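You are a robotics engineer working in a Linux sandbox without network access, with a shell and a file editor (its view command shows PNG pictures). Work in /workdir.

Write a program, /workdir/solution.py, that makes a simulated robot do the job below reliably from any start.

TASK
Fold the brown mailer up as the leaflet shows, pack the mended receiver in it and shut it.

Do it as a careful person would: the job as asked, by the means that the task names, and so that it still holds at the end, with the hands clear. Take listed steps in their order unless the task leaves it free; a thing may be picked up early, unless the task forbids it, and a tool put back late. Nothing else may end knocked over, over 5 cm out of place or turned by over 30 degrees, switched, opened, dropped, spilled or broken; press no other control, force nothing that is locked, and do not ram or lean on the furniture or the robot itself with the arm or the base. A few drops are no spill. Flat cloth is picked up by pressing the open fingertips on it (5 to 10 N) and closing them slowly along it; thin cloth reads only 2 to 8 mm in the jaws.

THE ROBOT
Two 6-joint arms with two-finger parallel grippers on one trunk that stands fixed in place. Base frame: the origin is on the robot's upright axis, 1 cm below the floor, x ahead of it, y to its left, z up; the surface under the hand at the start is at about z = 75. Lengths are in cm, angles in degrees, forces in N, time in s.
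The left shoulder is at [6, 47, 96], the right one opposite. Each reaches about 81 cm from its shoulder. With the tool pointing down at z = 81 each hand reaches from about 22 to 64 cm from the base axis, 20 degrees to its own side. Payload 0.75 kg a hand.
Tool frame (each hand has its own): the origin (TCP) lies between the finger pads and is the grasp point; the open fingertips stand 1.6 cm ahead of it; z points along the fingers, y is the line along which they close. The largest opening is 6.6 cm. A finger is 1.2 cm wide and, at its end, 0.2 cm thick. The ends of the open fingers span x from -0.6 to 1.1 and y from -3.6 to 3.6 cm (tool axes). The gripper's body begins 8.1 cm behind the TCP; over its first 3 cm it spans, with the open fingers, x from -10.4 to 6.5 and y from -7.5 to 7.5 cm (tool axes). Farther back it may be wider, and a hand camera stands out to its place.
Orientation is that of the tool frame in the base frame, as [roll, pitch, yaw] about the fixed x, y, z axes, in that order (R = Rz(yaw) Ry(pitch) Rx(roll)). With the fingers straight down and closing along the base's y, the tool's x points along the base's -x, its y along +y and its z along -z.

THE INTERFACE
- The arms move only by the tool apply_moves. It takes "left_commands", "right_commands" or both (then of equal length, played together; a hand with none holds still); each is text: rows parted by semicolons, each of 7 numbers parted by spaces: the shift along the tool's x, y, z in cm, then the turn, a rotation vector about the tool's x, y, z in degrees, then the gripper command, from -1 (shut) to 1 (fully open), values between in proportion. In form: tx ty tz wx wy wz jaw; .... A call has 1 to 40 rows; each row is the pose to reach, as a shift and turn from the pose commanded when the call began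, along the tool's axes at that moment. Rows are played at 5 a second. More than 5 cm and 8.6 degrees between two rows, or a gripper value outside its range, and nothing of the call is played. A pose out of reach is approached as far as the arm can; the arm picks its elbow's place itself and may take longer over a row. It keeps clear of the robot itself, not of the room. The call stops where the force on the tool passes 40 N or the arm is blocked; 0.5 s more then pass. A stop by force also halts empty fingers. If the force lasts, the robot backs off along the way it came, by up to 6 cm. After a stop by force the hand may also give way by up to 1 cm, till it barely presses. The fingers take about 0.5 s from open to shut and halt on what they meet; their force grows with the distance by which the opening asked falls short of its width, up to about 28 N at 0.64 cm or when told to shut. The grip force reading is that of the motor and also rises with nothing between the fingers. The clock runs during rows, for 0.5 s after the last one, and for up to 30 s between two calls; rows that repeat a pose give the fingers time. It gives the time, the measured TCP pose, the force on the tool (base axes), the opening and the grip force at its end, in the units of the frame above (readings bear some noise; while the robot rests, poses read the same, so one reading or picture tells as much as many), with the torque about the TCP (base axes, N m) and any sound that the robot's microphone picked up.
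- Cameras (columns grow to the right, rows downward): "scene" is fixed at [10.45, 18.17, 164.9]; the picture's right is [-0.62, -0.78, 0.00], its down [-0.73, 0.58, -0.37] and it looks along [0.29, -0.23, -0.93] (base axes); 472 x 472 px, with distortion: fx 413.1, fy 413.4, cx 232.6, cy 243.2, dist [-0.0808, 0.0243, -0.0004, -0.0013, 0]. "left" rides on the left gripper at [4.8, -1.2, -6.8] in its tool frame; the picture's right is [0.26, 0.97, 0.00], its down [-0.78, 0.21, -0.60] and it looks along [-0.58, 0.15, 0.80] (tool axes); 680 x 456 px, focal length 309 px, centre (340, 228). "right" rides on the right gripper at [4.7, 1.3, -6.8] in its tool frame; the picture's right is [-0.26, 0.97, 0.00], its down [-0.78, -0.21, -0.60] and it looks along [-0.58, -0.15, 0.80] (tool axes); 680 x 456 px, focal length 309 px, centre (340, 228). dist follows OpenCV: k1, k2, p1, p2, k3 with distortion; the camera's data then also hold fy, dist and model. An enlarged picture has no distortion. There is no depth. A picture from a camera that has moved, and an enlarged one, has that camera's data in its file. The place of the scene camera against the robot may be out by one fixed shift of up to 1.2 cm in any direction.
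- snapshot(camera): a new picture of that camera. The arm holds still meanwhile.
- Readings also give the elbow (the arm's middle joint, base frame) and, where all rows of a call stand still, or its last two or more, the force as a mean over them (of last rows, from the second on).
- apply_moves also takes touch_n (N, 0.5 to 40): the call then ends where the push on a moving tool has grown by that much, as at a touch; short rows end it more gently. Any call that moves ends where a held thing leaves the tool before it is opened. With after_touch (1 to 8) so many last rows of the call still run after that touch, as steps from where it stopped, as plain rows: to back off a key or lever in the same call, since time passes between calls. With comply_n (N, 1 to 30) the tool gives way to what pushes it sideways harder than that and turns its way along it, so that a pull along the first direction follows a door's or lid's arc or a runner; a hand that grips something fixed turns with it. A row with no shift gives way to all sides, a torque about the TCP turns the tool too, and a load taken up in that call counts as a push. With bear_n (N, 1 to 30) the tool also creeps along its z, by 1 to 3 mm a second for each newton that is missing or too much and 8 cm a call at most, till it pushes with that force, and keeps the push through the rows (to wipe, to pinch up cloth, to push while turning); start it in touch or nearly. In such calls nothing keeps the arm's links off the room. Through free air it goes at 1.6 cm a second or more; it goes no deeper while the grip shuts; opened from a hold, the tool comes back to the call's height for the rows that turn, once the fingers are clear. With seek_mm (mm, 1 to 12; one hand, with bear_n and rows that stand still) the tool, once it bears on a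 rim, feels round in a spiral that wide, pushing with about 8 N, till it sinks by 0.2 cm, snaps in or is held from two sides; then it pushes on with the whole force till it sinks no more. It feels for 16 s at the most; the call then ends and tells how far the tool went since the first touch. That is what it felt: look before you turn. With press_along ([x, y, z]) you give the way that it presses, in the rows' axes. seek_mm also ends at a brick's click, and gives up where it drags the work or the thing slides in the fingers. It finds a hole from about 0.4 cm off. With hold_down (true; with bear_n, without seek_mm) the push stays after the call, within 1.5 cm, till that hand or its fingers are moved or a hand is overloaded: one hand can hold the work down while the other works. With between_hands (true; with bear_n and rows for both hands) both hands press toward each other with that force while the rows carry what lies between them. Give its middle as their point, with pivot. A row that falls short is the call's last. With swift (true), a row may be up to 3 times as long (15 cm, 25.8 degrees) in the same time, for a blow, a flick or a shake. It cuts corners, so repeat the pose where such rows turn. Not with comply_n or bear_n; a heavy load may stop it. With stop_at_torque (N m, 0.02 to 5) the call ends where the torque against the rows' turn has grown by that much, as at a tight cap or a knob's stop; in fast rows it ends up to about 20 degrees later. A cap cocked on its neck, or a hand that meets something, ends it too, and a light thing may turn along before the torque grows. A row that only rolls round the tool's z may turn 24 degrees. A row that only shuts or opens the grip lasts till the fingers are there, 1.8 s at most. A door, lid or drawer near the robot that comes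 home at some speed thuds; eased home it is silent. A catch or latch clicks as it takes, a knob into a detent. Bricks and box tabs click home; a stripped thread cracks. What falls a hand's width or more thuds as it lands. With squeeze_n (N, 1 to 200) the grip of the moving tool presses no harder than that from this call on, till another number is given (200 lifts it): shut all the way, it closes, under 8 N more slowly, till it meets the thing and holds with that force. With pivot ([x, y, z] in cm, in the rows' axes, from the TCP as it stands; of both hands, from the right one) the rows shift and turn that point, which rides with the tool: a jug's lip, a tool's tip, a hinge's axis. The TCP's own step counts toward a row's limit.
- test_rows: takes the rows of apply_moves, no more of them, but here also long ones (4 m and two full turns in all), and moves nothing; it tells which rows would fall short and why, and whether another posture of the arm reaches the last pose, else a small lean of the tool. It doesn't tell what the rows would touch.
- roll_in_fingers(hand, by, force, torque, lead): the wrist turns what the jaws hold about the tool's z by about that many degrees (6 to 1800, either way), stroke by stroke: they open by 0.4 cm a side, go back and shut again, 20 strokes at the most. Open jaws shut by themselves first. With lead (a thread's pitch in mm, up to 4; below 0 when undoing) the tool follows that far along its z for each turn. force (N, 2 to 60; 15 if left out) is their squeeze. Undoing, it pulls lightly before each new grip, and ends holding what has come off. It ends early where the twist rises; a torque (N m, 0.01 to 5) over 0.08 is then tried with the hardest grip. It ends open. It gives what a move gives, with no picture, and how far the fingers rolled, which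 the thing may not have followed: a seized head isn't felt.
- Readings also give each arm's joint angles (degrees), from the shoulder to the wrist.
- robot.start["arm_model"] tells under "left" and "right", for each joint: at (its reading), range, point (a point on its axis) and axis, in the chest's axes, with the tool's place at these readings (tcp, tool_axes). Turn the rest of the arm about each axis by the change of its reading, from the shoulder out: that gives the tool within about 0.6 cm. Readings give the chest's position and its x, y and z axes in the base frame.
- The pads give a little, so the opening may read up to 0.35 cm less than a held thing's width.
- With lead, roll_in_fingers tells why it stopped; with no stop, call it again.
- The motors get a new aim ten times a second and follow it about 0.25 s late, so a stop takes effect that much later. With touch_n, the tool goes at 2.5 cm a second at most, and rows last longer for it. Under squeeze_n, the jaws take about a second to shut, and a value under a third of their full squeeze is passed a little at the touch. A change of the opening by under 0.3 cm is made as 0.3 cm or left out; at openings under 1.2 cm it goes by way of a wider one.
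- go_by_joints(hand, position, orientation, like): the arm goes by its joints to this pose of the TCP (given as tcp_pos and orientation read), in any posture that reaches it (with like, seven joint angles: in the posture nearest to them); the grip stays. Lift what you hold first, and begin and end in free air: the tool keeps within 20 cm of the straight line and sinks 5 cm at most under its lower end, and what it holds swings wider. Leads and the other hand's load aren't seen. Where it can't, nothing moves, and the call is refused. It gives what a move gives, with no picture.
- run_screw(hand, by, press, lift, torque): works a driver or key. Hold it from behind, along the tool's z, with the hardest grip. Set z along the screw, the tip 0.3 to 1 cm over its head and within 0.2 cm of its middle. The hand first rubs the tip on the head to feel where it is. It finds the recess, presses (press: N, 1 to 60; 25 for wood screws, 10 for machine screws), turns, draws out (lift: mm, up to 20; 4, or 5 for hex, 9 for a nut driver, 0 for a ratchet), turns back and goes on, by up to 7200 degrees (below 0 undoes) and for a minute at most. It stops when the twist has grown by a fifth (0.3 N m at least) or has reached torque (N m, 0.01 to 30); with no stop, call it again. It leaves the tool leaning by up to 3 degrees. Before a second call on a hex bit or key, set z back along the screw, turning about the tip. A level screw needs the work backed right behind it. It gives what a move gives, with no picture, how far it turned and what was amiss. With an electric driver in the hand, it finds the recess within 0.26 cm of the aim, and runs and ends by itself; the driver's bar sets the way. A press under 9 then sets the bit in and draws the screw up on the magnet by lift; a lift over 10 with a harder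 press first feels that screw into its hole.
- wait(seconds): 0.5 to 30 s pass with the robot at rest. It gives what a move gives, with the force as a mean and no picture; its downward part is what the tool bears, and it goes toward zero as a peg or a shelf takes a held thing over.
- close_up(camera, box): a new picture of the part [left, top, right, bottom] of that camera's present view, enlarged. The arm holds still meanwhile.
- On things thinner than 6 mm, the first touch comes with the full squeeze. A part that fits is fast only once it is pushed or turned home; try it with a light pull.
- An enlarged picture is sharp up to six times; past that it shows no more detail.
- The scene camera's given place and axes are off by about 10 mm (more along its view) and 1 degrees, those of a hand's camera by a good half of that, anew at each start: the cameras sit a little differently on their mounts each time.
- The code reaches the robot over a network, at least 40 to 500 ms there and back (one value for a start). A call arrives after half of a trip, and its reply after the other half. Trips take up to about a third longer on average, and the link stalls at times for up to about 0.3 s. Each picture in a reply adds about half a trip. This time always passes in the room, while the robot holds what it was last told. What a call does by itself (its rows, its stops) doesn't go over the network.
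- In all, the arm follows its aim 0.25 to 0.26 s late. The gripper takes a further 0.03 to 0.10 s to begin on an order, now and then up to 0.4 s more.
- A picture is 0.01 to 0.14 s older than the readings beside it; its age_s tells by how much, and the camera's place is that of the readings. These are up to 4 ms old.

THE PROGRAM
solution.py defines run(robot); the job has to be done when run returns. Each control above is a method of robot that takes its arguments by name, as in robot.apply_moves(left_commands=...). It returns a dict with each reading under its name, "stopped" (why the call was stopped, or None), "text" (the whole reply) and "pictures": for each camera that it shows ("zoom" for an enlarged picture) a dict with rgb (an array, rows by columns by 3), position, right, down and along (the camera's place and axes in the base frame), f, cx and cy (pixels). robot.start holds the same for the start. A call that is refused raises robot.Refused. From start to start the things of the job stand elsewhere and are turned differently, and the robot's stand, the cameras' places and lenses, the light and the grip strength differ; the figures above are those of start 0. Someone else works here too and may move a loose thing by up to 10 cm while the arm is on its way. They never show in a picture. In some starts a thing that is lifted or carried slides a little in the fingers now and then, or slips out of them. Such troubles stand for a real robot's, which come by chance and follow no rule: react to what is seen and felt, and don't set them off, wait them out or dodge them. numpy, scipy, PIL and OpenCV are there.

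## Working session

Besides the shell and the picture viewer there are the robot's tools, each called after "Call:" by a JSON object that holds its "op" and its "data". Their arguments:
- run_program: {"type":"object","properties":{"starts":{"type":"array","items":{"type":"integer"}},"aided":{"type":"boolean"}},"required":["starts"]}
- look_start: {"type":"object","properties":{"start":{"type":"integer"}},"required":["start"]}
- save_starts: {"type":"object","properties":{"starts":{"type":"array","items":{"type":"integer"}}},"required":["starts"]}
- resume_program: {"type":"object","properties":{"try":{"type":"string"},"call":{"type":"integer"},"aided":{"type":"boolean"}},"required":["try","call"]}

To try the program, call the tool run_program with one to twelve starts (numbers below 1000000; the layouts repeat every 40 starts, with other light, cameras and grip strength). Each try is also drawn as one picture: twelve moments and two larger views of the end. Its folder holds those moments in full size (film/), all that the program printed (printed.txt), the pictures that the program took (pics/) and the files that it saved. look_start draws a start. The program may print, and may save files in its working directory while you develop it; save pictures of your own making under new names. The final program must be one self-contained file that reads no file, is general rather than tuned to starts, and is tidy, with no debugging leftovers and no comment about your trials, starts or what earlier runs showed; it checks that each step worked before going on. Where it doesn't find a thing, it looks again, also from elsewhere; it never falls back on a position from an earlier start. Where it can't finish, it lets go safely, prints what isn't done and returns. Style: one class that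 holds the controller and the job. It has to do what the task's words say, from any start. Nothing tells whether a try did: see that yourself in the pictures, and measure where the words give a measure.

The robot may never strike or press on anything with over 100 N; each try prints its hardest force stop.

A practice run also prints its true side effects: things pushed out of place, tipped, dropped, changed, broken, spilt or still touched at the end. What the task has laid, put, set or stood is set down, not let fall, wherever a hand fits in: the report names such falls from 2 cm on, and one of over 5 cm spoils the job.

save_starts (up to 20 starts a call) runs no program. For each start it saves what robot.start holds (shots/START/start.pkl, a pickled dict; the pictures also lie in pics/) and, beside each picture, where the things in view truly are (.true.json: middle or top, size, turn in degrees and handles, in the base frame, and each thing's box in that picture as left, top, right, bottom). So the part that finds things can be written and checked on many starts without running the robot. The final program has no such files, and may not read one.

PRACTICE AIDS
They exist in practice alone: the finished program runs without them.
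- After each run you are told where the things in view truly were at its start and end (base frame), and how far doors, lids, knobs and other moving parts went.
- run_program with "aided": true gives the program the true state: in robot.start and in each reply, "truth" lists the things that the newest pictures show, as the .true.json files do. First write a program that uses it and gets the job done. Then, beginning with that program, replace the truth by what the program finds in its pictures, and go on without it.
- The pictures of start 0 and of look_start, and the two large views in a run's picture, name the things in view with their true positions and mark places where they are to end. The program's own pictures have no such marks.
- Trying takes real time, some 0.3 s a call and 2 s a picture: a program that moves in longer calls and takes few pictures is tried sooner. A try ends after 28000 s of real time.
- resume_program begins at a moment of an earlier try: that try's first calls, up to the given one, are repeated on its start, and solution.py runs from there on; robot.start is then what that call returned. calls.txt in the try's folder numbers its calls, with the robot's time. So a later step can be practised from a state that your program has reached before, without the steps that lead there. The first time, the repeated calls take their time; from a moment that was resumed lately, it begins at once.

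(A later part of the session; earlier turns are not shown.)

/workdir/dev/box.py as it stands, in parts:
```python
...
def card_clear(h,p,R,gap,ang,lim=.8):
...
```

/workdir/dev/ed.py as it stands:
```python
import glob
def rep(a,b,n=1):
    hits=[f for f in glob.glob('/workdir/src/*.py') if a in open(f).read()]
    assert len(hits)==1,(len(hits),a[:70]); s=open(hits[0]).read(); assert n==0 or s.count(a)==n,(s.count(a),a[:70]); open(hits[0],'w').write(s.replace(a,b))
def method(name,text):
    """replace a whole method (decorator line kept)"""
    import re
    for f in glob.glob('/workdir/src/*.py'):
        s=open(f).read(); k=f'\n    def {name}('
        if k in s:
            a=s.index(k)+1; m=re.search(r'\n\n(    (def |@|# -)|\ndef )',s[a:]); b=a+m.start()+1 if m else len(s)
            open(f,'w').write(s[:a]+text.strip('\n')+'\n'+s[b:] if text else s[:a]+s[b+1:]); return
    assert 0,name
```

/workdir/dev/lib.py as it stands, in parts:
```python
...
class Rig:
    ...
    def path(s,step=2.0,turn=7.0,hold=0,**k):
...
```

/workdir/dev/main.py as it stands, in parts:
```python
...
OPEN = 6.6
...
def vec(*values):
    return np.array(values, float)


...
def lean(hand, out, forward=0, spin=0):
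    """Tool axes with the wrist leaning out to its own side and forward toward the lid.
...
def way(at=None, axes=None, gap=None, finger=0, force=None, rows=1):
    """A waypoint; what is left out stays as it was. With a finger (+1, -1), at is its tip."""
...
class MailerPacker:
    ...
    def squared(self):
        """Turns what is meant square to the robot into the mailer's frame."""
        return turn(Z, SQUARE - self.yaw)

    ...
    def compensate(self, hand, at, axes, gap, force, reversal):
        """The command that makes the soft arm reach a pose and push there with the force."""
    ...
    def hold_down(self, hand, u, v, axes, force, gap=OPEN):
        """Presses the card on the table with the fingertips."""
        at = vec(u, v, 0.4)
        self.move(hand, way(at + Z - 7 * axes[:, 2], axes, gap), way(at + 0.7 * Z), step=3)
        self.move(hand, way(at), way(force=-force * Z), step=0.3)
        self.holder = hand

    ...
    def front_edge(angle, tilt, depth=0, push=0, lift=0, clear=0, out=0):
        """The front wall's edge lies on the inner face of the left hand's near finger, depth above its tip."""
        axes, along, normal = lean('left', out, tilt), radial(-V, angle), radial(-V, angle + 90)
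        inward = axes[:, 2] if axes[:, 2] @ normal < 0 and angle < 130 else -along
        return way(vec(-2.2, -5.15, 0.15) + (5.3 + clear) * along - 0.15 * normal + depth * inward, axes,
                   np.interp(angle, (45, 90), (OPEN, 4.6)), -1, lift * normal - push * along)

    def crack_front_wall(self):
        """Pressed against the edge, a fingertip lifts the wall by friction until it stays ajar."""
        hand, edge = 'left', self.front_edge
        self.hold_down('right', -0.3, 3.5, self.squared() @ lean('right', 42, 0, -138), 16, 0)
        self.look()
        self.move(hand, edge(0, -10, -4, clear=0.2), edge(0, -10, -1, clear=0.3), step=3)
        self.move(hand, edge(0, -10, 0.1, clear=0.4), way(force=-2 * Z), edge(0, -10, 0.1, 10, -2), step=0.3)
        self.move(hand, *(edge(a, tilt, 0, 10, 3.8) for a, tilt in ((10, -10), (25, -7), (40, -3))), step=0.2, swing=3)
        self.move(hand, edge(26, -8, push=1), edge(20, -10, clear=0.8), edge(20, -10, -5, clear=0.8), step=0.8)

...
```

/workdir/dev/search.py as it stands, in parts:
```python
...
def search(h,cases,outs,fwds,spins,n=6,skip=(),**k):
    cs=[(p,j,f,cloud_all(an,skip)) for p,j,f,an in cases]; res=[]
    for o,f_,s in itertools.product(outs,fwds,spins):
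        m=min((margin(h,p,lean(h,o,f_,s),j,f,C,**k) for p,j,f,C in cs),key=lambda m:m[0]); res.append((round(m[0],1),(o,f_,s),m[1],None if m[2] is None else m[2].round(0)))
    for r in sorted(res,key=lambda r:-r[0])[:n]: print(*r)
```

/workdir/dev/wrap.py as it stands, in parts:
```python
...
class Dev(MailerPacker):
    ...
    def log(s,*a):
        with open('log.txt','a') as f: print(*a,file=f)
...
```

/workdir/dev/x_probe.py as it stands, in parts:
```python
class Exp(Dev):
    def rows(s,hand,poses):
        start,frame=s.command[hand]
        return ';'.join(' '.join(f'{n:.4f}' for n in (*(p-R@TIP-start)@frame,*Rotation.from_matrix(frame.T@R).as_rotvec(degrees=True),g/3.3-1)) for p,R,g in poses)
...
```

```bash
cd /workdir && sed -n 95,99p runs/107_start33/calls.txt | cut -c1-300; grep -l "meet the other" runs/*/log.txt; cat tmp/t.py | head -30; sed -n 1,60p dev/box.py
```

```text
95 178.0 s snapshot
96 181.6 s apply_moves
97 184.1 s apply_moves
98 185.1 s apply_moves
99 186.1 s go_by_joints
runs/018_start21/log.txt
runs/100_start20/log.txt
runs/100_start33/log.txt
runs/107_start33/log.txt
import sys; sys.path.insert(0,'/workdir/dev')
from dry import *
E=pickle.load(open('dev/errs.pkl','rb'))
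def cmd(g,h,w):
    at,axes,gap,f=w['pose']; g.lag[h]=np.zeros(6); t,R,_=g.compensate(h,at,axes,gap,np.zeros(3) if f is None else f,0); return (t+R@TIP-65*Z,R,6.5)
def test(fn,poses):
    out=[]
    for e in E:
      for pose in poses:
        g=Dry(60,-24,0,0,0,e); g.take_over(); g.reframe(*pose)
        for l,r in fn(g): out.append((*box.clearance({'left':cmd(g,'left',l),'right':cmd(g,'right',r)}),e,pose))
    return min(out)
if __name__=='__main__':
  for u,v,o,f,sp in ((-.8,3.5,42,0,0),(-.8,3.5,48,14,0),(-.8,3.5,55,0,0),(-.8,3.5,42,0,-30),(-.8,3.5,42,10,-45),(-.8,3.5,40,20,-90),(-.8,3.5,30,25,-60),(1.5,3.5,42,10,-30),(-.8,6,42,10,-30)):
    fn=lambda g:[(g.front_edge(a,t,0,10,3.8),way(vec(u,v,.4),g.squared()@lean('right',o,f,sp),2.5,force=vec(0,-8,-16))) for a,t in((10,-10),(40,-3))]
    print(u,v,o,f,sp,test(fn,[(38.5,7,-90),(35.4,8,-122),(34,9,-135)]))
import numpy as np
from lib import rv,rz
from scipy.spatial import ConvexHull
def sym(h): return h+[(-u,v) for u,v in h[::-1] if u!=0]
def mir(h): return h+[(u,-v) for u,v in h[::-1]]
EAR=[(7.99,5.45),(12.25,5.45),(12.68,5.9),(12.68,8.65),(10.2,10.1),(7.99,10.25)]
WING=[(7.21,10.65),(7.9,10.8),(8.6,11.15),(9.25,11.65),(10.15,12.65),(11.0,13.95),(11.57,15.0),(11.57,18.25),(7.21,19.85)]
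PAN={'base':(None,None,None,sym([(8.32,-5.15),(8.32,5.15)])),
 'FW':('base',(0,-5.15),(-1,0),sym([(0,-9.35),(.55,-9.5),(.95,-9.9),(1.12,-10.45),(8,-10.45),(8,-5.15)])),
 'BW':('base',(0,5.15),(1,0),sym([(8,5.15),(8,10.46)])),
 'LID':('BW',(0,10.46),(1,0),sym([(7.25,10.46),(7.25,20.4)])),
 'tk':('LID',(0,20.4),(1,0),sym([(6.75,20.4),(6.75,22.95),(6.58,23.8),(6.1,24.5),(5.39,24.98),(4.5,25.15)]))}
for s,l,L in ((1,'r','R'),(-1,'l','L')):
    m=lambda P:[(s*u,v) for u,v in P][::s]
    PAN[l+'fe']=('FW',(7.99*s,0),(0,-s),m([(u,-v) for u,v in EAR[::-1]])); PAN[l+'be']=('BW',(7.99*s,0),(0,-s),m(EAR)); PAN[l+'w']=('LID',(7.21*s,0),(0,-s),m(WING))
    PAN[L+'O']=('base',(8.32*s,0),(0,-s),m(mir([(8.32,-5.15),(8.85,-5.32),(13.63,-5.32)])))
    PAN[L+'T']=(L+'O',(13.63*s,0),(0,-s),m(mir([(13.63,-4.9),(14.31,-4.87)])))
    PAN[L+'I']=(L+'T',(14.31*s,0),(0,-s),m(mir([(14.31,-4.87),(19.33,-4.57),(19.33,-1.15),(19.63,-.8)])))
def frames(ang):
    F={'base':(np.eye(3),np.zeros(3))}
    for n,(par,pv,ax,_) in PAN.items():
        if par:
            R=rv([*ax,0],ang.get(n,0)); c=np.array([*pv,.15]); A,t=F[par]; F[n]=(A@R,t+A@(c-R@c))
    return F
def polys(ang,z=.15):
    return {n:np.column_stack([PAN[n][3],np.full(len(PAN[n][3]),z)])@R.T+t for n,(R,t) in frames(ang).items()}
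def bx(x,y,z): return np.array([(a,b,c) for a in x for b in y for c in z],float)
def hand_parts(h,gap):
    """convex parts in tool axes, origin at the fingertips"""
    f=np.vstack([bx((-.2,.78),(0,.21),(1.6,)),bx((-2.0,1.85),(.46,2.3),(-3.6,)),bx((-2.65,2.7),(.6,2.6),(-5,)),bx((-2,2),(.65,2.6),(-7.6,))])+[0,gap/2,0]
    cy=-1.4 if h=='left' else 1.4
    P=[f,f*[1,-1,1],bx((-3.2,2),(-7.5,7.5),(-8.1,-10.8)),bx((4.2,6.5),(cy-1.1,cy+1.1),(-7,-9.4)),bx((-11,-5.5),(-2.4,2.4),(-10.5,-15)),bx((-3,3),(-3,3),(-10.8,-22))]
    return [p-[.28,0,1.6] for p in P]
import functools
@functools.lru_cache(None)
def hulls(h,gap):
    out=[]
    for P in hand_parts(h,gap):
        C=ConvexHull(P); E={tuple(sorted((t[i],t[i-1]))) for t in C.simplices for i in range(3)}
        out.append((np.vstack([np.linspace(P[a],P[b],int(np.linalg.norm(P[a]-P[b])/.7)+2) for a,b in E]),np.unique(C.equations.round(4),axis=0)))
    return out
NAMES=['f+','f-','rail','cam','dummy','body']
def inside(Q,h,p,R,gap):
    q=(Q-p)@R; return min(((q@e[:,:3].T+e[:,3]).max(1).min(),NAMES[i]) for i,(_,e) in enumerate(hulls(h,round(gap*2)/2)))
def clearance(hands,O=None,M=None):
    out=[]
    for h,o in (('left','right'),('right','left')):
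        p,R,gap=hands[h]
        for i,(P,_) in enumerate(hulls(h,round(gap*2)/2)):
            Q=P@R.T+p; d,n=inside(Q,o,*hands[o]); out.append((d,f'{h} {NAMES[i]}/{n}'))
            if i>1: out.append((Q[:,2].min(),f'{h} {NAMES[i]}/table'))
            if O is not None: out.append(((60+.27*Q[:,2]-(Q@M.T+O)[:,0]).min(),f'{h} {NAMES[i]}/leaflet'))
    return min(out)
import cv2
@functools.lru_cache(None)
def cloud(n):
    P=np.array(PAN[n][3],float); out=[np.linspace(a,b,int(np.linalg.norm(a-b)/.25)+2) for a,b in zip(P,np.roll(P,-1,0))]
    G=np.stack(np.meshgrid(*[np.arange(P[:,i].min(),P[:,i].max(),.35) for i in (0,1)]),-1).reshape(-1,2)
    out.append(np.array([g for g in G if cv2.pointPolygonTest(P.astype(np.float32),tuple(g),False)>0]).reshape(-1,2))
    Q=np.vstack(out); return np.column_stack([Q,np.full(len(Q),.15)])
```

```bash
cd /workdir && cat dev/x_probe.py | head -30; cat > dev/x_meet.py <<'F'
from main import *
class Exp(Dev):
    def probe(s,L,R):
        cmds={}
        for hand,ws in (('left',L),('right',R)):
            start,frame=s.command[hand]; rows=[]
            for w in ws:
                at,axes,gap,f=w['pose']; s.lag[hand]=np.zeros(6); tcp,ax,gap=s.compensate(hand,at,axes,gap,f,0)
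                rows.append(' '.join(f'{x:.3f}' for x in (*(tcp-start)@frame,*Rotation.from_matrix(frame.T@ax).as_rotvec(degrees=True),np.clip(2*gap/OPEN-1,-1,1))))
            cmds[hand+'_commands']=';'.join(rows)
        return s.robot.test_rows(**cmds)['text']
    def work(s):
        first=True
        for u,v,o,f,sp,gp,lu,lg in ((-.8,3.5,42,0,0,2.5,0,6.6),(-.3,3.5,42,0,-138,0,0,6.6),(-.3,3.5,42,0,-138,0,0,3),(-.3,3.5,42,0,-138,0,-2,6.6),(-.3,3.5,42,0,-179,0,0,6.6),(-.3,3.5,42,0,0,0,0,6.6),(-.3,4.6,42,0,0,0,0,6.6),(-.3,3.5,42,0,-90,0,0,6.6),
             (-.3,3.5,42,15,0,0,0,6.6),(-.3,3.5,42,15,-179,0,0,6.6),(-.3,3.5,48,0,-179,0,0,6.6),(2,3.5,42,0,0,0,0,6.6),(2,3.5,42,0,-179,0,0,6.6),(-.3,3.5,42,0,45,0,0,6.6),(-.3,3.5,42,0,90,0,0,6.6),(-.3,3.5,52,0,90,0,0,6.6)):
            out=[]
            for a,t,l in((0,-10,-2),(40,-3,3.8)):
                w=s.front_edge(a,t,0.1,10,l); p=w['pose']; w={'pose':(p[0]+lu*U+p[1][:,1]*(lg-p[2])/2,p[1],lg,p[3])}
                R=[way(vec(u,v,.4),s.squared()@lean('right',o,f,sp),gp,force=vec(0,-b,-16)) for b in range(1,17)]
                txt=s.probe([w]*16,R)
                if first: s.log(txt[:1500]); first=False
                m=re.search(r'row (\d+): ([^;)]*)',txt); out.append((m[1],m[2][-14:]) if m else txt[:60])
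            s.log(u,v,o,f,sp,gp,lu,lg,out)
F
./build dev "resume='107_start33/step3',cls=Exp" dev/x_meet.py
```

```text
class Exp(Dev):
    def rows(s,hand,poses):
        start,frame=s.command[hand]
        return ';'.join(' '.join(f'{n:.4f}' for n in (*(p-R@TIP-start)@frame,*Rotation.from_matrix(frame.T@R).as_rotvec(degrees=True),g/3.3-1)) for p,R,g in poses)
    def survey(s):
        out=[]; rng=np.random.default_rng(0)
        for sl,sr,o,gl,gr,n in ((0,0,42,6.6,2.5,70),(-90,0,33,0,0,70),(0,-90,42,6.6,0,60),(-90,0,-5,6.6,6.6,30),(0,0,-5,6.6,6.6,30)):
          s.travel({'right':way(s.to_mailer(vec(37,-6,86)),lean('right',o,0,sr),gr),'left':way(s.to_mailer(vec(37,26,86)),lean('left',10,0,sl),gl)})
          t,R=s.read_pose('right'); B=(t+R@TIP,R,gr); t,R=s.command['right']; C=(t+R@TIP,R,gr)
          for i in range(n):
            Rl=turn(Z,-90)@lean('left',rng.uniform(-5,25),rng.uniform(-22,5),sl)
            dx,dz=rng.uniform(-8,8),rng.uniform(-4,6); ds=np.arange(17,-13,-.75)+10*(o<0)
            A=[(vec(37+dx,d-3,86+dz),Rl,gl) for d in ds]
            out.append((A,B,C,s.robot.test_rows(left_commands=s.rows('left',A))['text']))
        pickle.dump(out,open('probe.pkl','wb')); return True
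```

Call:
{"op": "resume_program", "data": {"try": "107_start33", "call": 92, "aided": true}}

```text
start 33: the program ran to its end; ended at 173 s after 32 calls; force stops 0; side effects: none; picture: runs/108_start33/film.png
truly, at the start (base frame, cm): brown mailer middle [30.0, 5.4, 73.9], turned -77.0 degrees; mended receiver middle [51.8, -7.6, 75.0], turned -150.0 degrees; brown mailer inside top [30.4, 5.5, 74.1], turned -77.0 degrees; brown mailer right inner wall middle [33.8, -11.1, 73.9], turned to 0.0 degrees (shut 90.0, open 0.0); brown mailer right wall top middle [33.2, -8.2, 73.9], turned to -0.0 degrees (shut 90.0, open 0.0); brown mailer right outer wall middle [32.5, -5.3, 73.9], turned to -0.0 degrees (shut 90.0, open 0.0); brown mailer right front ear middle [24.9, -6.3, 73.9], turned to -0.0 degrees (shut 90.0, open 0.0); brown mailer left outer wall middle [27.5, 16.1, 73.9], turned to -0.0 degrees (shut 90.0, open 0.0); brown mailer right back ear middle [39.8, -2.8, 73.9], turned to 0.0 degrees (shut 90.0, open 0.0); brown mailer left back ear middle [35.1, 17.1, 73.9], turned to 0.0 degrees (shut 90.0, open 0.0); brown mailer left wall top middle [26.8, 19.0, 73.9], turned to -0.0 degrees (shut 90.0, open 0.0); brown mailer left inner wall middle [26.1, 21.8, 73.9], turned to -0.0 degrees (shut 90.0, open 0.0); brown mailer back wall middle [37.6, 7.2, 73.9], turned to -0.0 degrees (shut 90.0, open 0.0); brown mailer left front ear middle [20.2, 13.6, 73.9], turned to -0.0 degrees (shut 90.0, open 0.0); brown mailer left lid wing middle [43.0, 17.8, 73.9], turned to 0.0 degrees (shut 90.0, open 0.0); brown mailer front wall middle [22.4, 3.6, 73.9], turned to 0.0 degrees (shut 90.0, open 0.0)
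truly, at the end (base frame, cm): brown mailer middle [37.8, 7.5, 73.9], turned -89.0 degrees; mended receiver middle [55.4, -22.4, 75.0], turned 87.0 degrees; brown mailer inside top [38.2, 7.5, 74.1], turned -89.0 degrees; brown mailer right inner wall middle [38.0, -9.4, 73.9], turned to -0.0 degrees (shut 90.0, open 0.0); brown mailer left inner wall middle [37.6, 24.4, 73.9], turned to -0.0 degrees (shut 90.0, open 0.0); brown mailer right wall top middle [37.9, -6.5, 73.9], turned to 0.3 degrees (shut 90.0, open 0.0); brown mailer left wall top middle [37.7, 21.5, 73.9], turned to 0.5 degrees (shut 90.0, open 0.0); brown mailer right outer wall middle [37.9, -3.5, 73.9], turned to -0.0 degrees (shut 90.0, open 0.0); brown mailer left outer wall middle [37.7, 18.5, 73.9], turned to -0.0 degrees (shut 90.0, open 0.0); brown mailer right front ear middle [30.2, -2.8, 73.9], turned to 0.0 degrees (shut 90.0, open 0.0); brown mailer left front ear middle [30.0, 17.6, 73.9], turned to 0.0 degrees (shut 90.0, open 0.0); brown mailer left back ear middle [45.4, 17.8, 73.9], turned to 0.0 degrees (shut 90.0, open 0.0); brown mailer right back ear middle [45.6, -2.7, 73.9], turned to 0.0 degrees (shut 90.0, open 0.0); brown mailer left lid wing middle [53.2, 16.7, 73.9], turned to 0.0 degrees (shut 90.0, open 0.0); brown mailer right lid wing middle [53.4, -1.5, 73.9], turned to 0.0 degrees (shut 90.0, open 0.0); brown mailer front wall middle [30.0, 7.4, 73.9], turned to 0.1 degrees (shut 90.0, open 0.0)
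truly, parts that move: brown mailer right inner wall turns from 90 (shut) to 0 (open) degrees: 0 at the start, 0 to 0 on the way, -0 at the end; brown mailer right wall top turns from 90 (shut) to 0 (open) degrees: -0 at the start, -0 to 0.3 on the way, 0.3 at the end; brown mailer right outer wall turns from 90 (shut) to 0 (open) degrees: -0 at the start, -0 to -0 on the way, -0 at the end; brown mailer right front ear turns from 90 (shut) to 0 (open) degrees: -0 at the start, -0 to -0 on the way, 0 at the end; brown mailer left outer wall turns from 90 (shut) to 0 (open) degrees: -0 at the start, -0.1 to -0 on the way, -0 at the end; brown mailer right back ear turns from 90 (shut) to 0 (open) degrees: 0 at the start, 0 to 0 on the way, 0 at the end; brown mailer left back ear turns from 90 (shut) to 0 (open) degrees: 0 at the start, 0 to 0 on the way, 0 at the end; brown mailer left wall top turns from 90 (shut) to 0 (open) degrees: -0 at the start, -0 to 0.5 on the way, 0.5 at the end
```

```bash
cd /workdir && cat runs/108*/log.txt
```

```text
right hand would fall short: row 5, 6, 7, 8, 9, 10, 11, 12, 13, 14, 15, 16 (row 5: the arm would meet the other arm; short by 0.6 cm and 1.0 degrees; another posture of the arm reaches the last pose)
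-0.8 3.5 42 0 0 2.5 0 6.6 [('5', ' the other arm'), ('7', ' the other arm')]
-0.3 3.5 42 0 -138 0 0 6.6 [('7', ' the other arm'), ('11', ' the other arm')]
-0.3 3.5 42 0 -138 0 0 3 [('8', ' the other arm'), ('10', ' the other arm')]
-0.3 3.5 42 0 -138 0 -2 6.6 [('10', ' the other arm'), 'every row is in reach']
-0.3 3.5 42 0 -179 0 0 6.6 [('7', ' the other arm'), ('11', ' the other arm')]
-0.3 3.5 42 0 0 0 0 6.6 [('6', ' the other arm'), ('8', ' the other arm')]
-0.3 4.6 42 0 0 0 0 6.6 [('7', ' the other arm'), ('8', ' the other arm')]
-0.3 3.5 42 0 -90 0 0 6.6 [('6', ' the other arm'), ('10', ' the other arm')]
-0.3 3.5 42 15 0 0 0 6.6 [('10', ' the other arm'), ('10', ' the other arm')]
-0.3 3.5 42 15 -179 0 0 6.6 [('10', ' the other arm'), ('11', ' the other arm')]
-0.3 3.5 48 0 -179 0 0 6.6 [('11', ' the other arm'), 'every row is in reach']
2 3.5 42 0 0 0 0 6.6 [('10', ' the other arm'), 'every row is in reach']
2 3.5 42 0 -179 0 0 6.6 [('12', ' the other arm'), 'every row is in reach']
-0.3 3.5 42 0 45 0 0 6.6 [('6', ' the other arm'), ('8', ' the other arm')]
-0.3 3.5 42 0 90 0 0 6.6 [('6', ' the other arm'), ('9', ' the other arm')]
-0.3 3.5 52 0 90 0 0 6.6 [('1', 't the shoulder'), ('1', 't the shoulder')]
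END n92 clock164 real8
```

```bash
cd /workdir && cat > tmp/e.py <<'F'
import sys; sys.path.insert(0,'/workdir/dev')
from ed import *
rep("self.hold_down('right', -0.3, 3.5, self.squared() @ lean('right', 42, 0, -138), 16, 0)","self.hold_down('right', 0.3, 3.7, self.squared() @ lean('right', 42, 10, -138), 16, 0)")
rep("vec(-2.2, -5.15, 0.15) + (5.3 + clear)","vec(-2.8, -5.15, 0.15) + (5.3 + clear)")
F
python3 tmp/e.py; ./dryall front; python3 - <<'F'
import sys; sys.path.insert(0,'/workdir/dev')
from dry import *
for a in ((42,10,-138),(42,0,-138),(42,10,-160),(42,10,0)):
    print(a,box.card_clear('right',vec(.3,3.7,.4),lean('right',*a),0,{},2.6))
F
```

```text
back wall hold_front:1125 r body 1.5
front wall bend_front_wall:1180 l body 1.1
left back ear hold_front:1125 r body 1.0
left front ear sweep_ear:1295 l body 1.2
right front ear sweep_ear:1295 r body 1.0
(42, 10, -138) base/f-@0.2:-0.13 base/f+@-0.1:-0.08 table/f-@0:0.05 table/f+@0:0.1 BW/f+@0.5:0.56 BW/f-@0.7:0.66 table/dummy@0:1.68 RO/rail@7.7:1.88 RT/rail@8.1:2.18 RO/f-@5.2:2.49 RI/rail@8.6:2.56
(42, 0, -138) base/f-@0.1:-0.11 base/f+@-0.1:-0.05 table/f-@0:0.05 table/f+@0:0.13 BW/f+@0.4:0.69 BW/f-@0.5:0.72 RO/rail@8.0:1.56 RT/rail@8.7:2.05 table/dummy@0:2.23 RI/rail@9.2:2.45 RO/f-@5.2:2.46 RI/dummy@9.5:2.58
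(42, 10, -160) base/f-@0.1:-0.16 base/f+@0.2:-0.13 table/f-@0:0.06 table/f+@0:0.08 BW/f+@0.5:0.52 BW/f-@1.5:0.86 RI/dummy@11.0:1.06 table/dummy@0:1.55
(42, 10, 0) base/f-@0.2:-0.17 base/f+@0.1:-0.16 table/f-@0:0.05 table/f+@0:0.07 BW/f-@1.4:0.64 BW/f+@0.4:1.29 RO/cam@7.0:1.57 rbe/cam@6.9:1.58
```

```bash
cd /workdir && ./build dev ""
```

```text
(no output)
```

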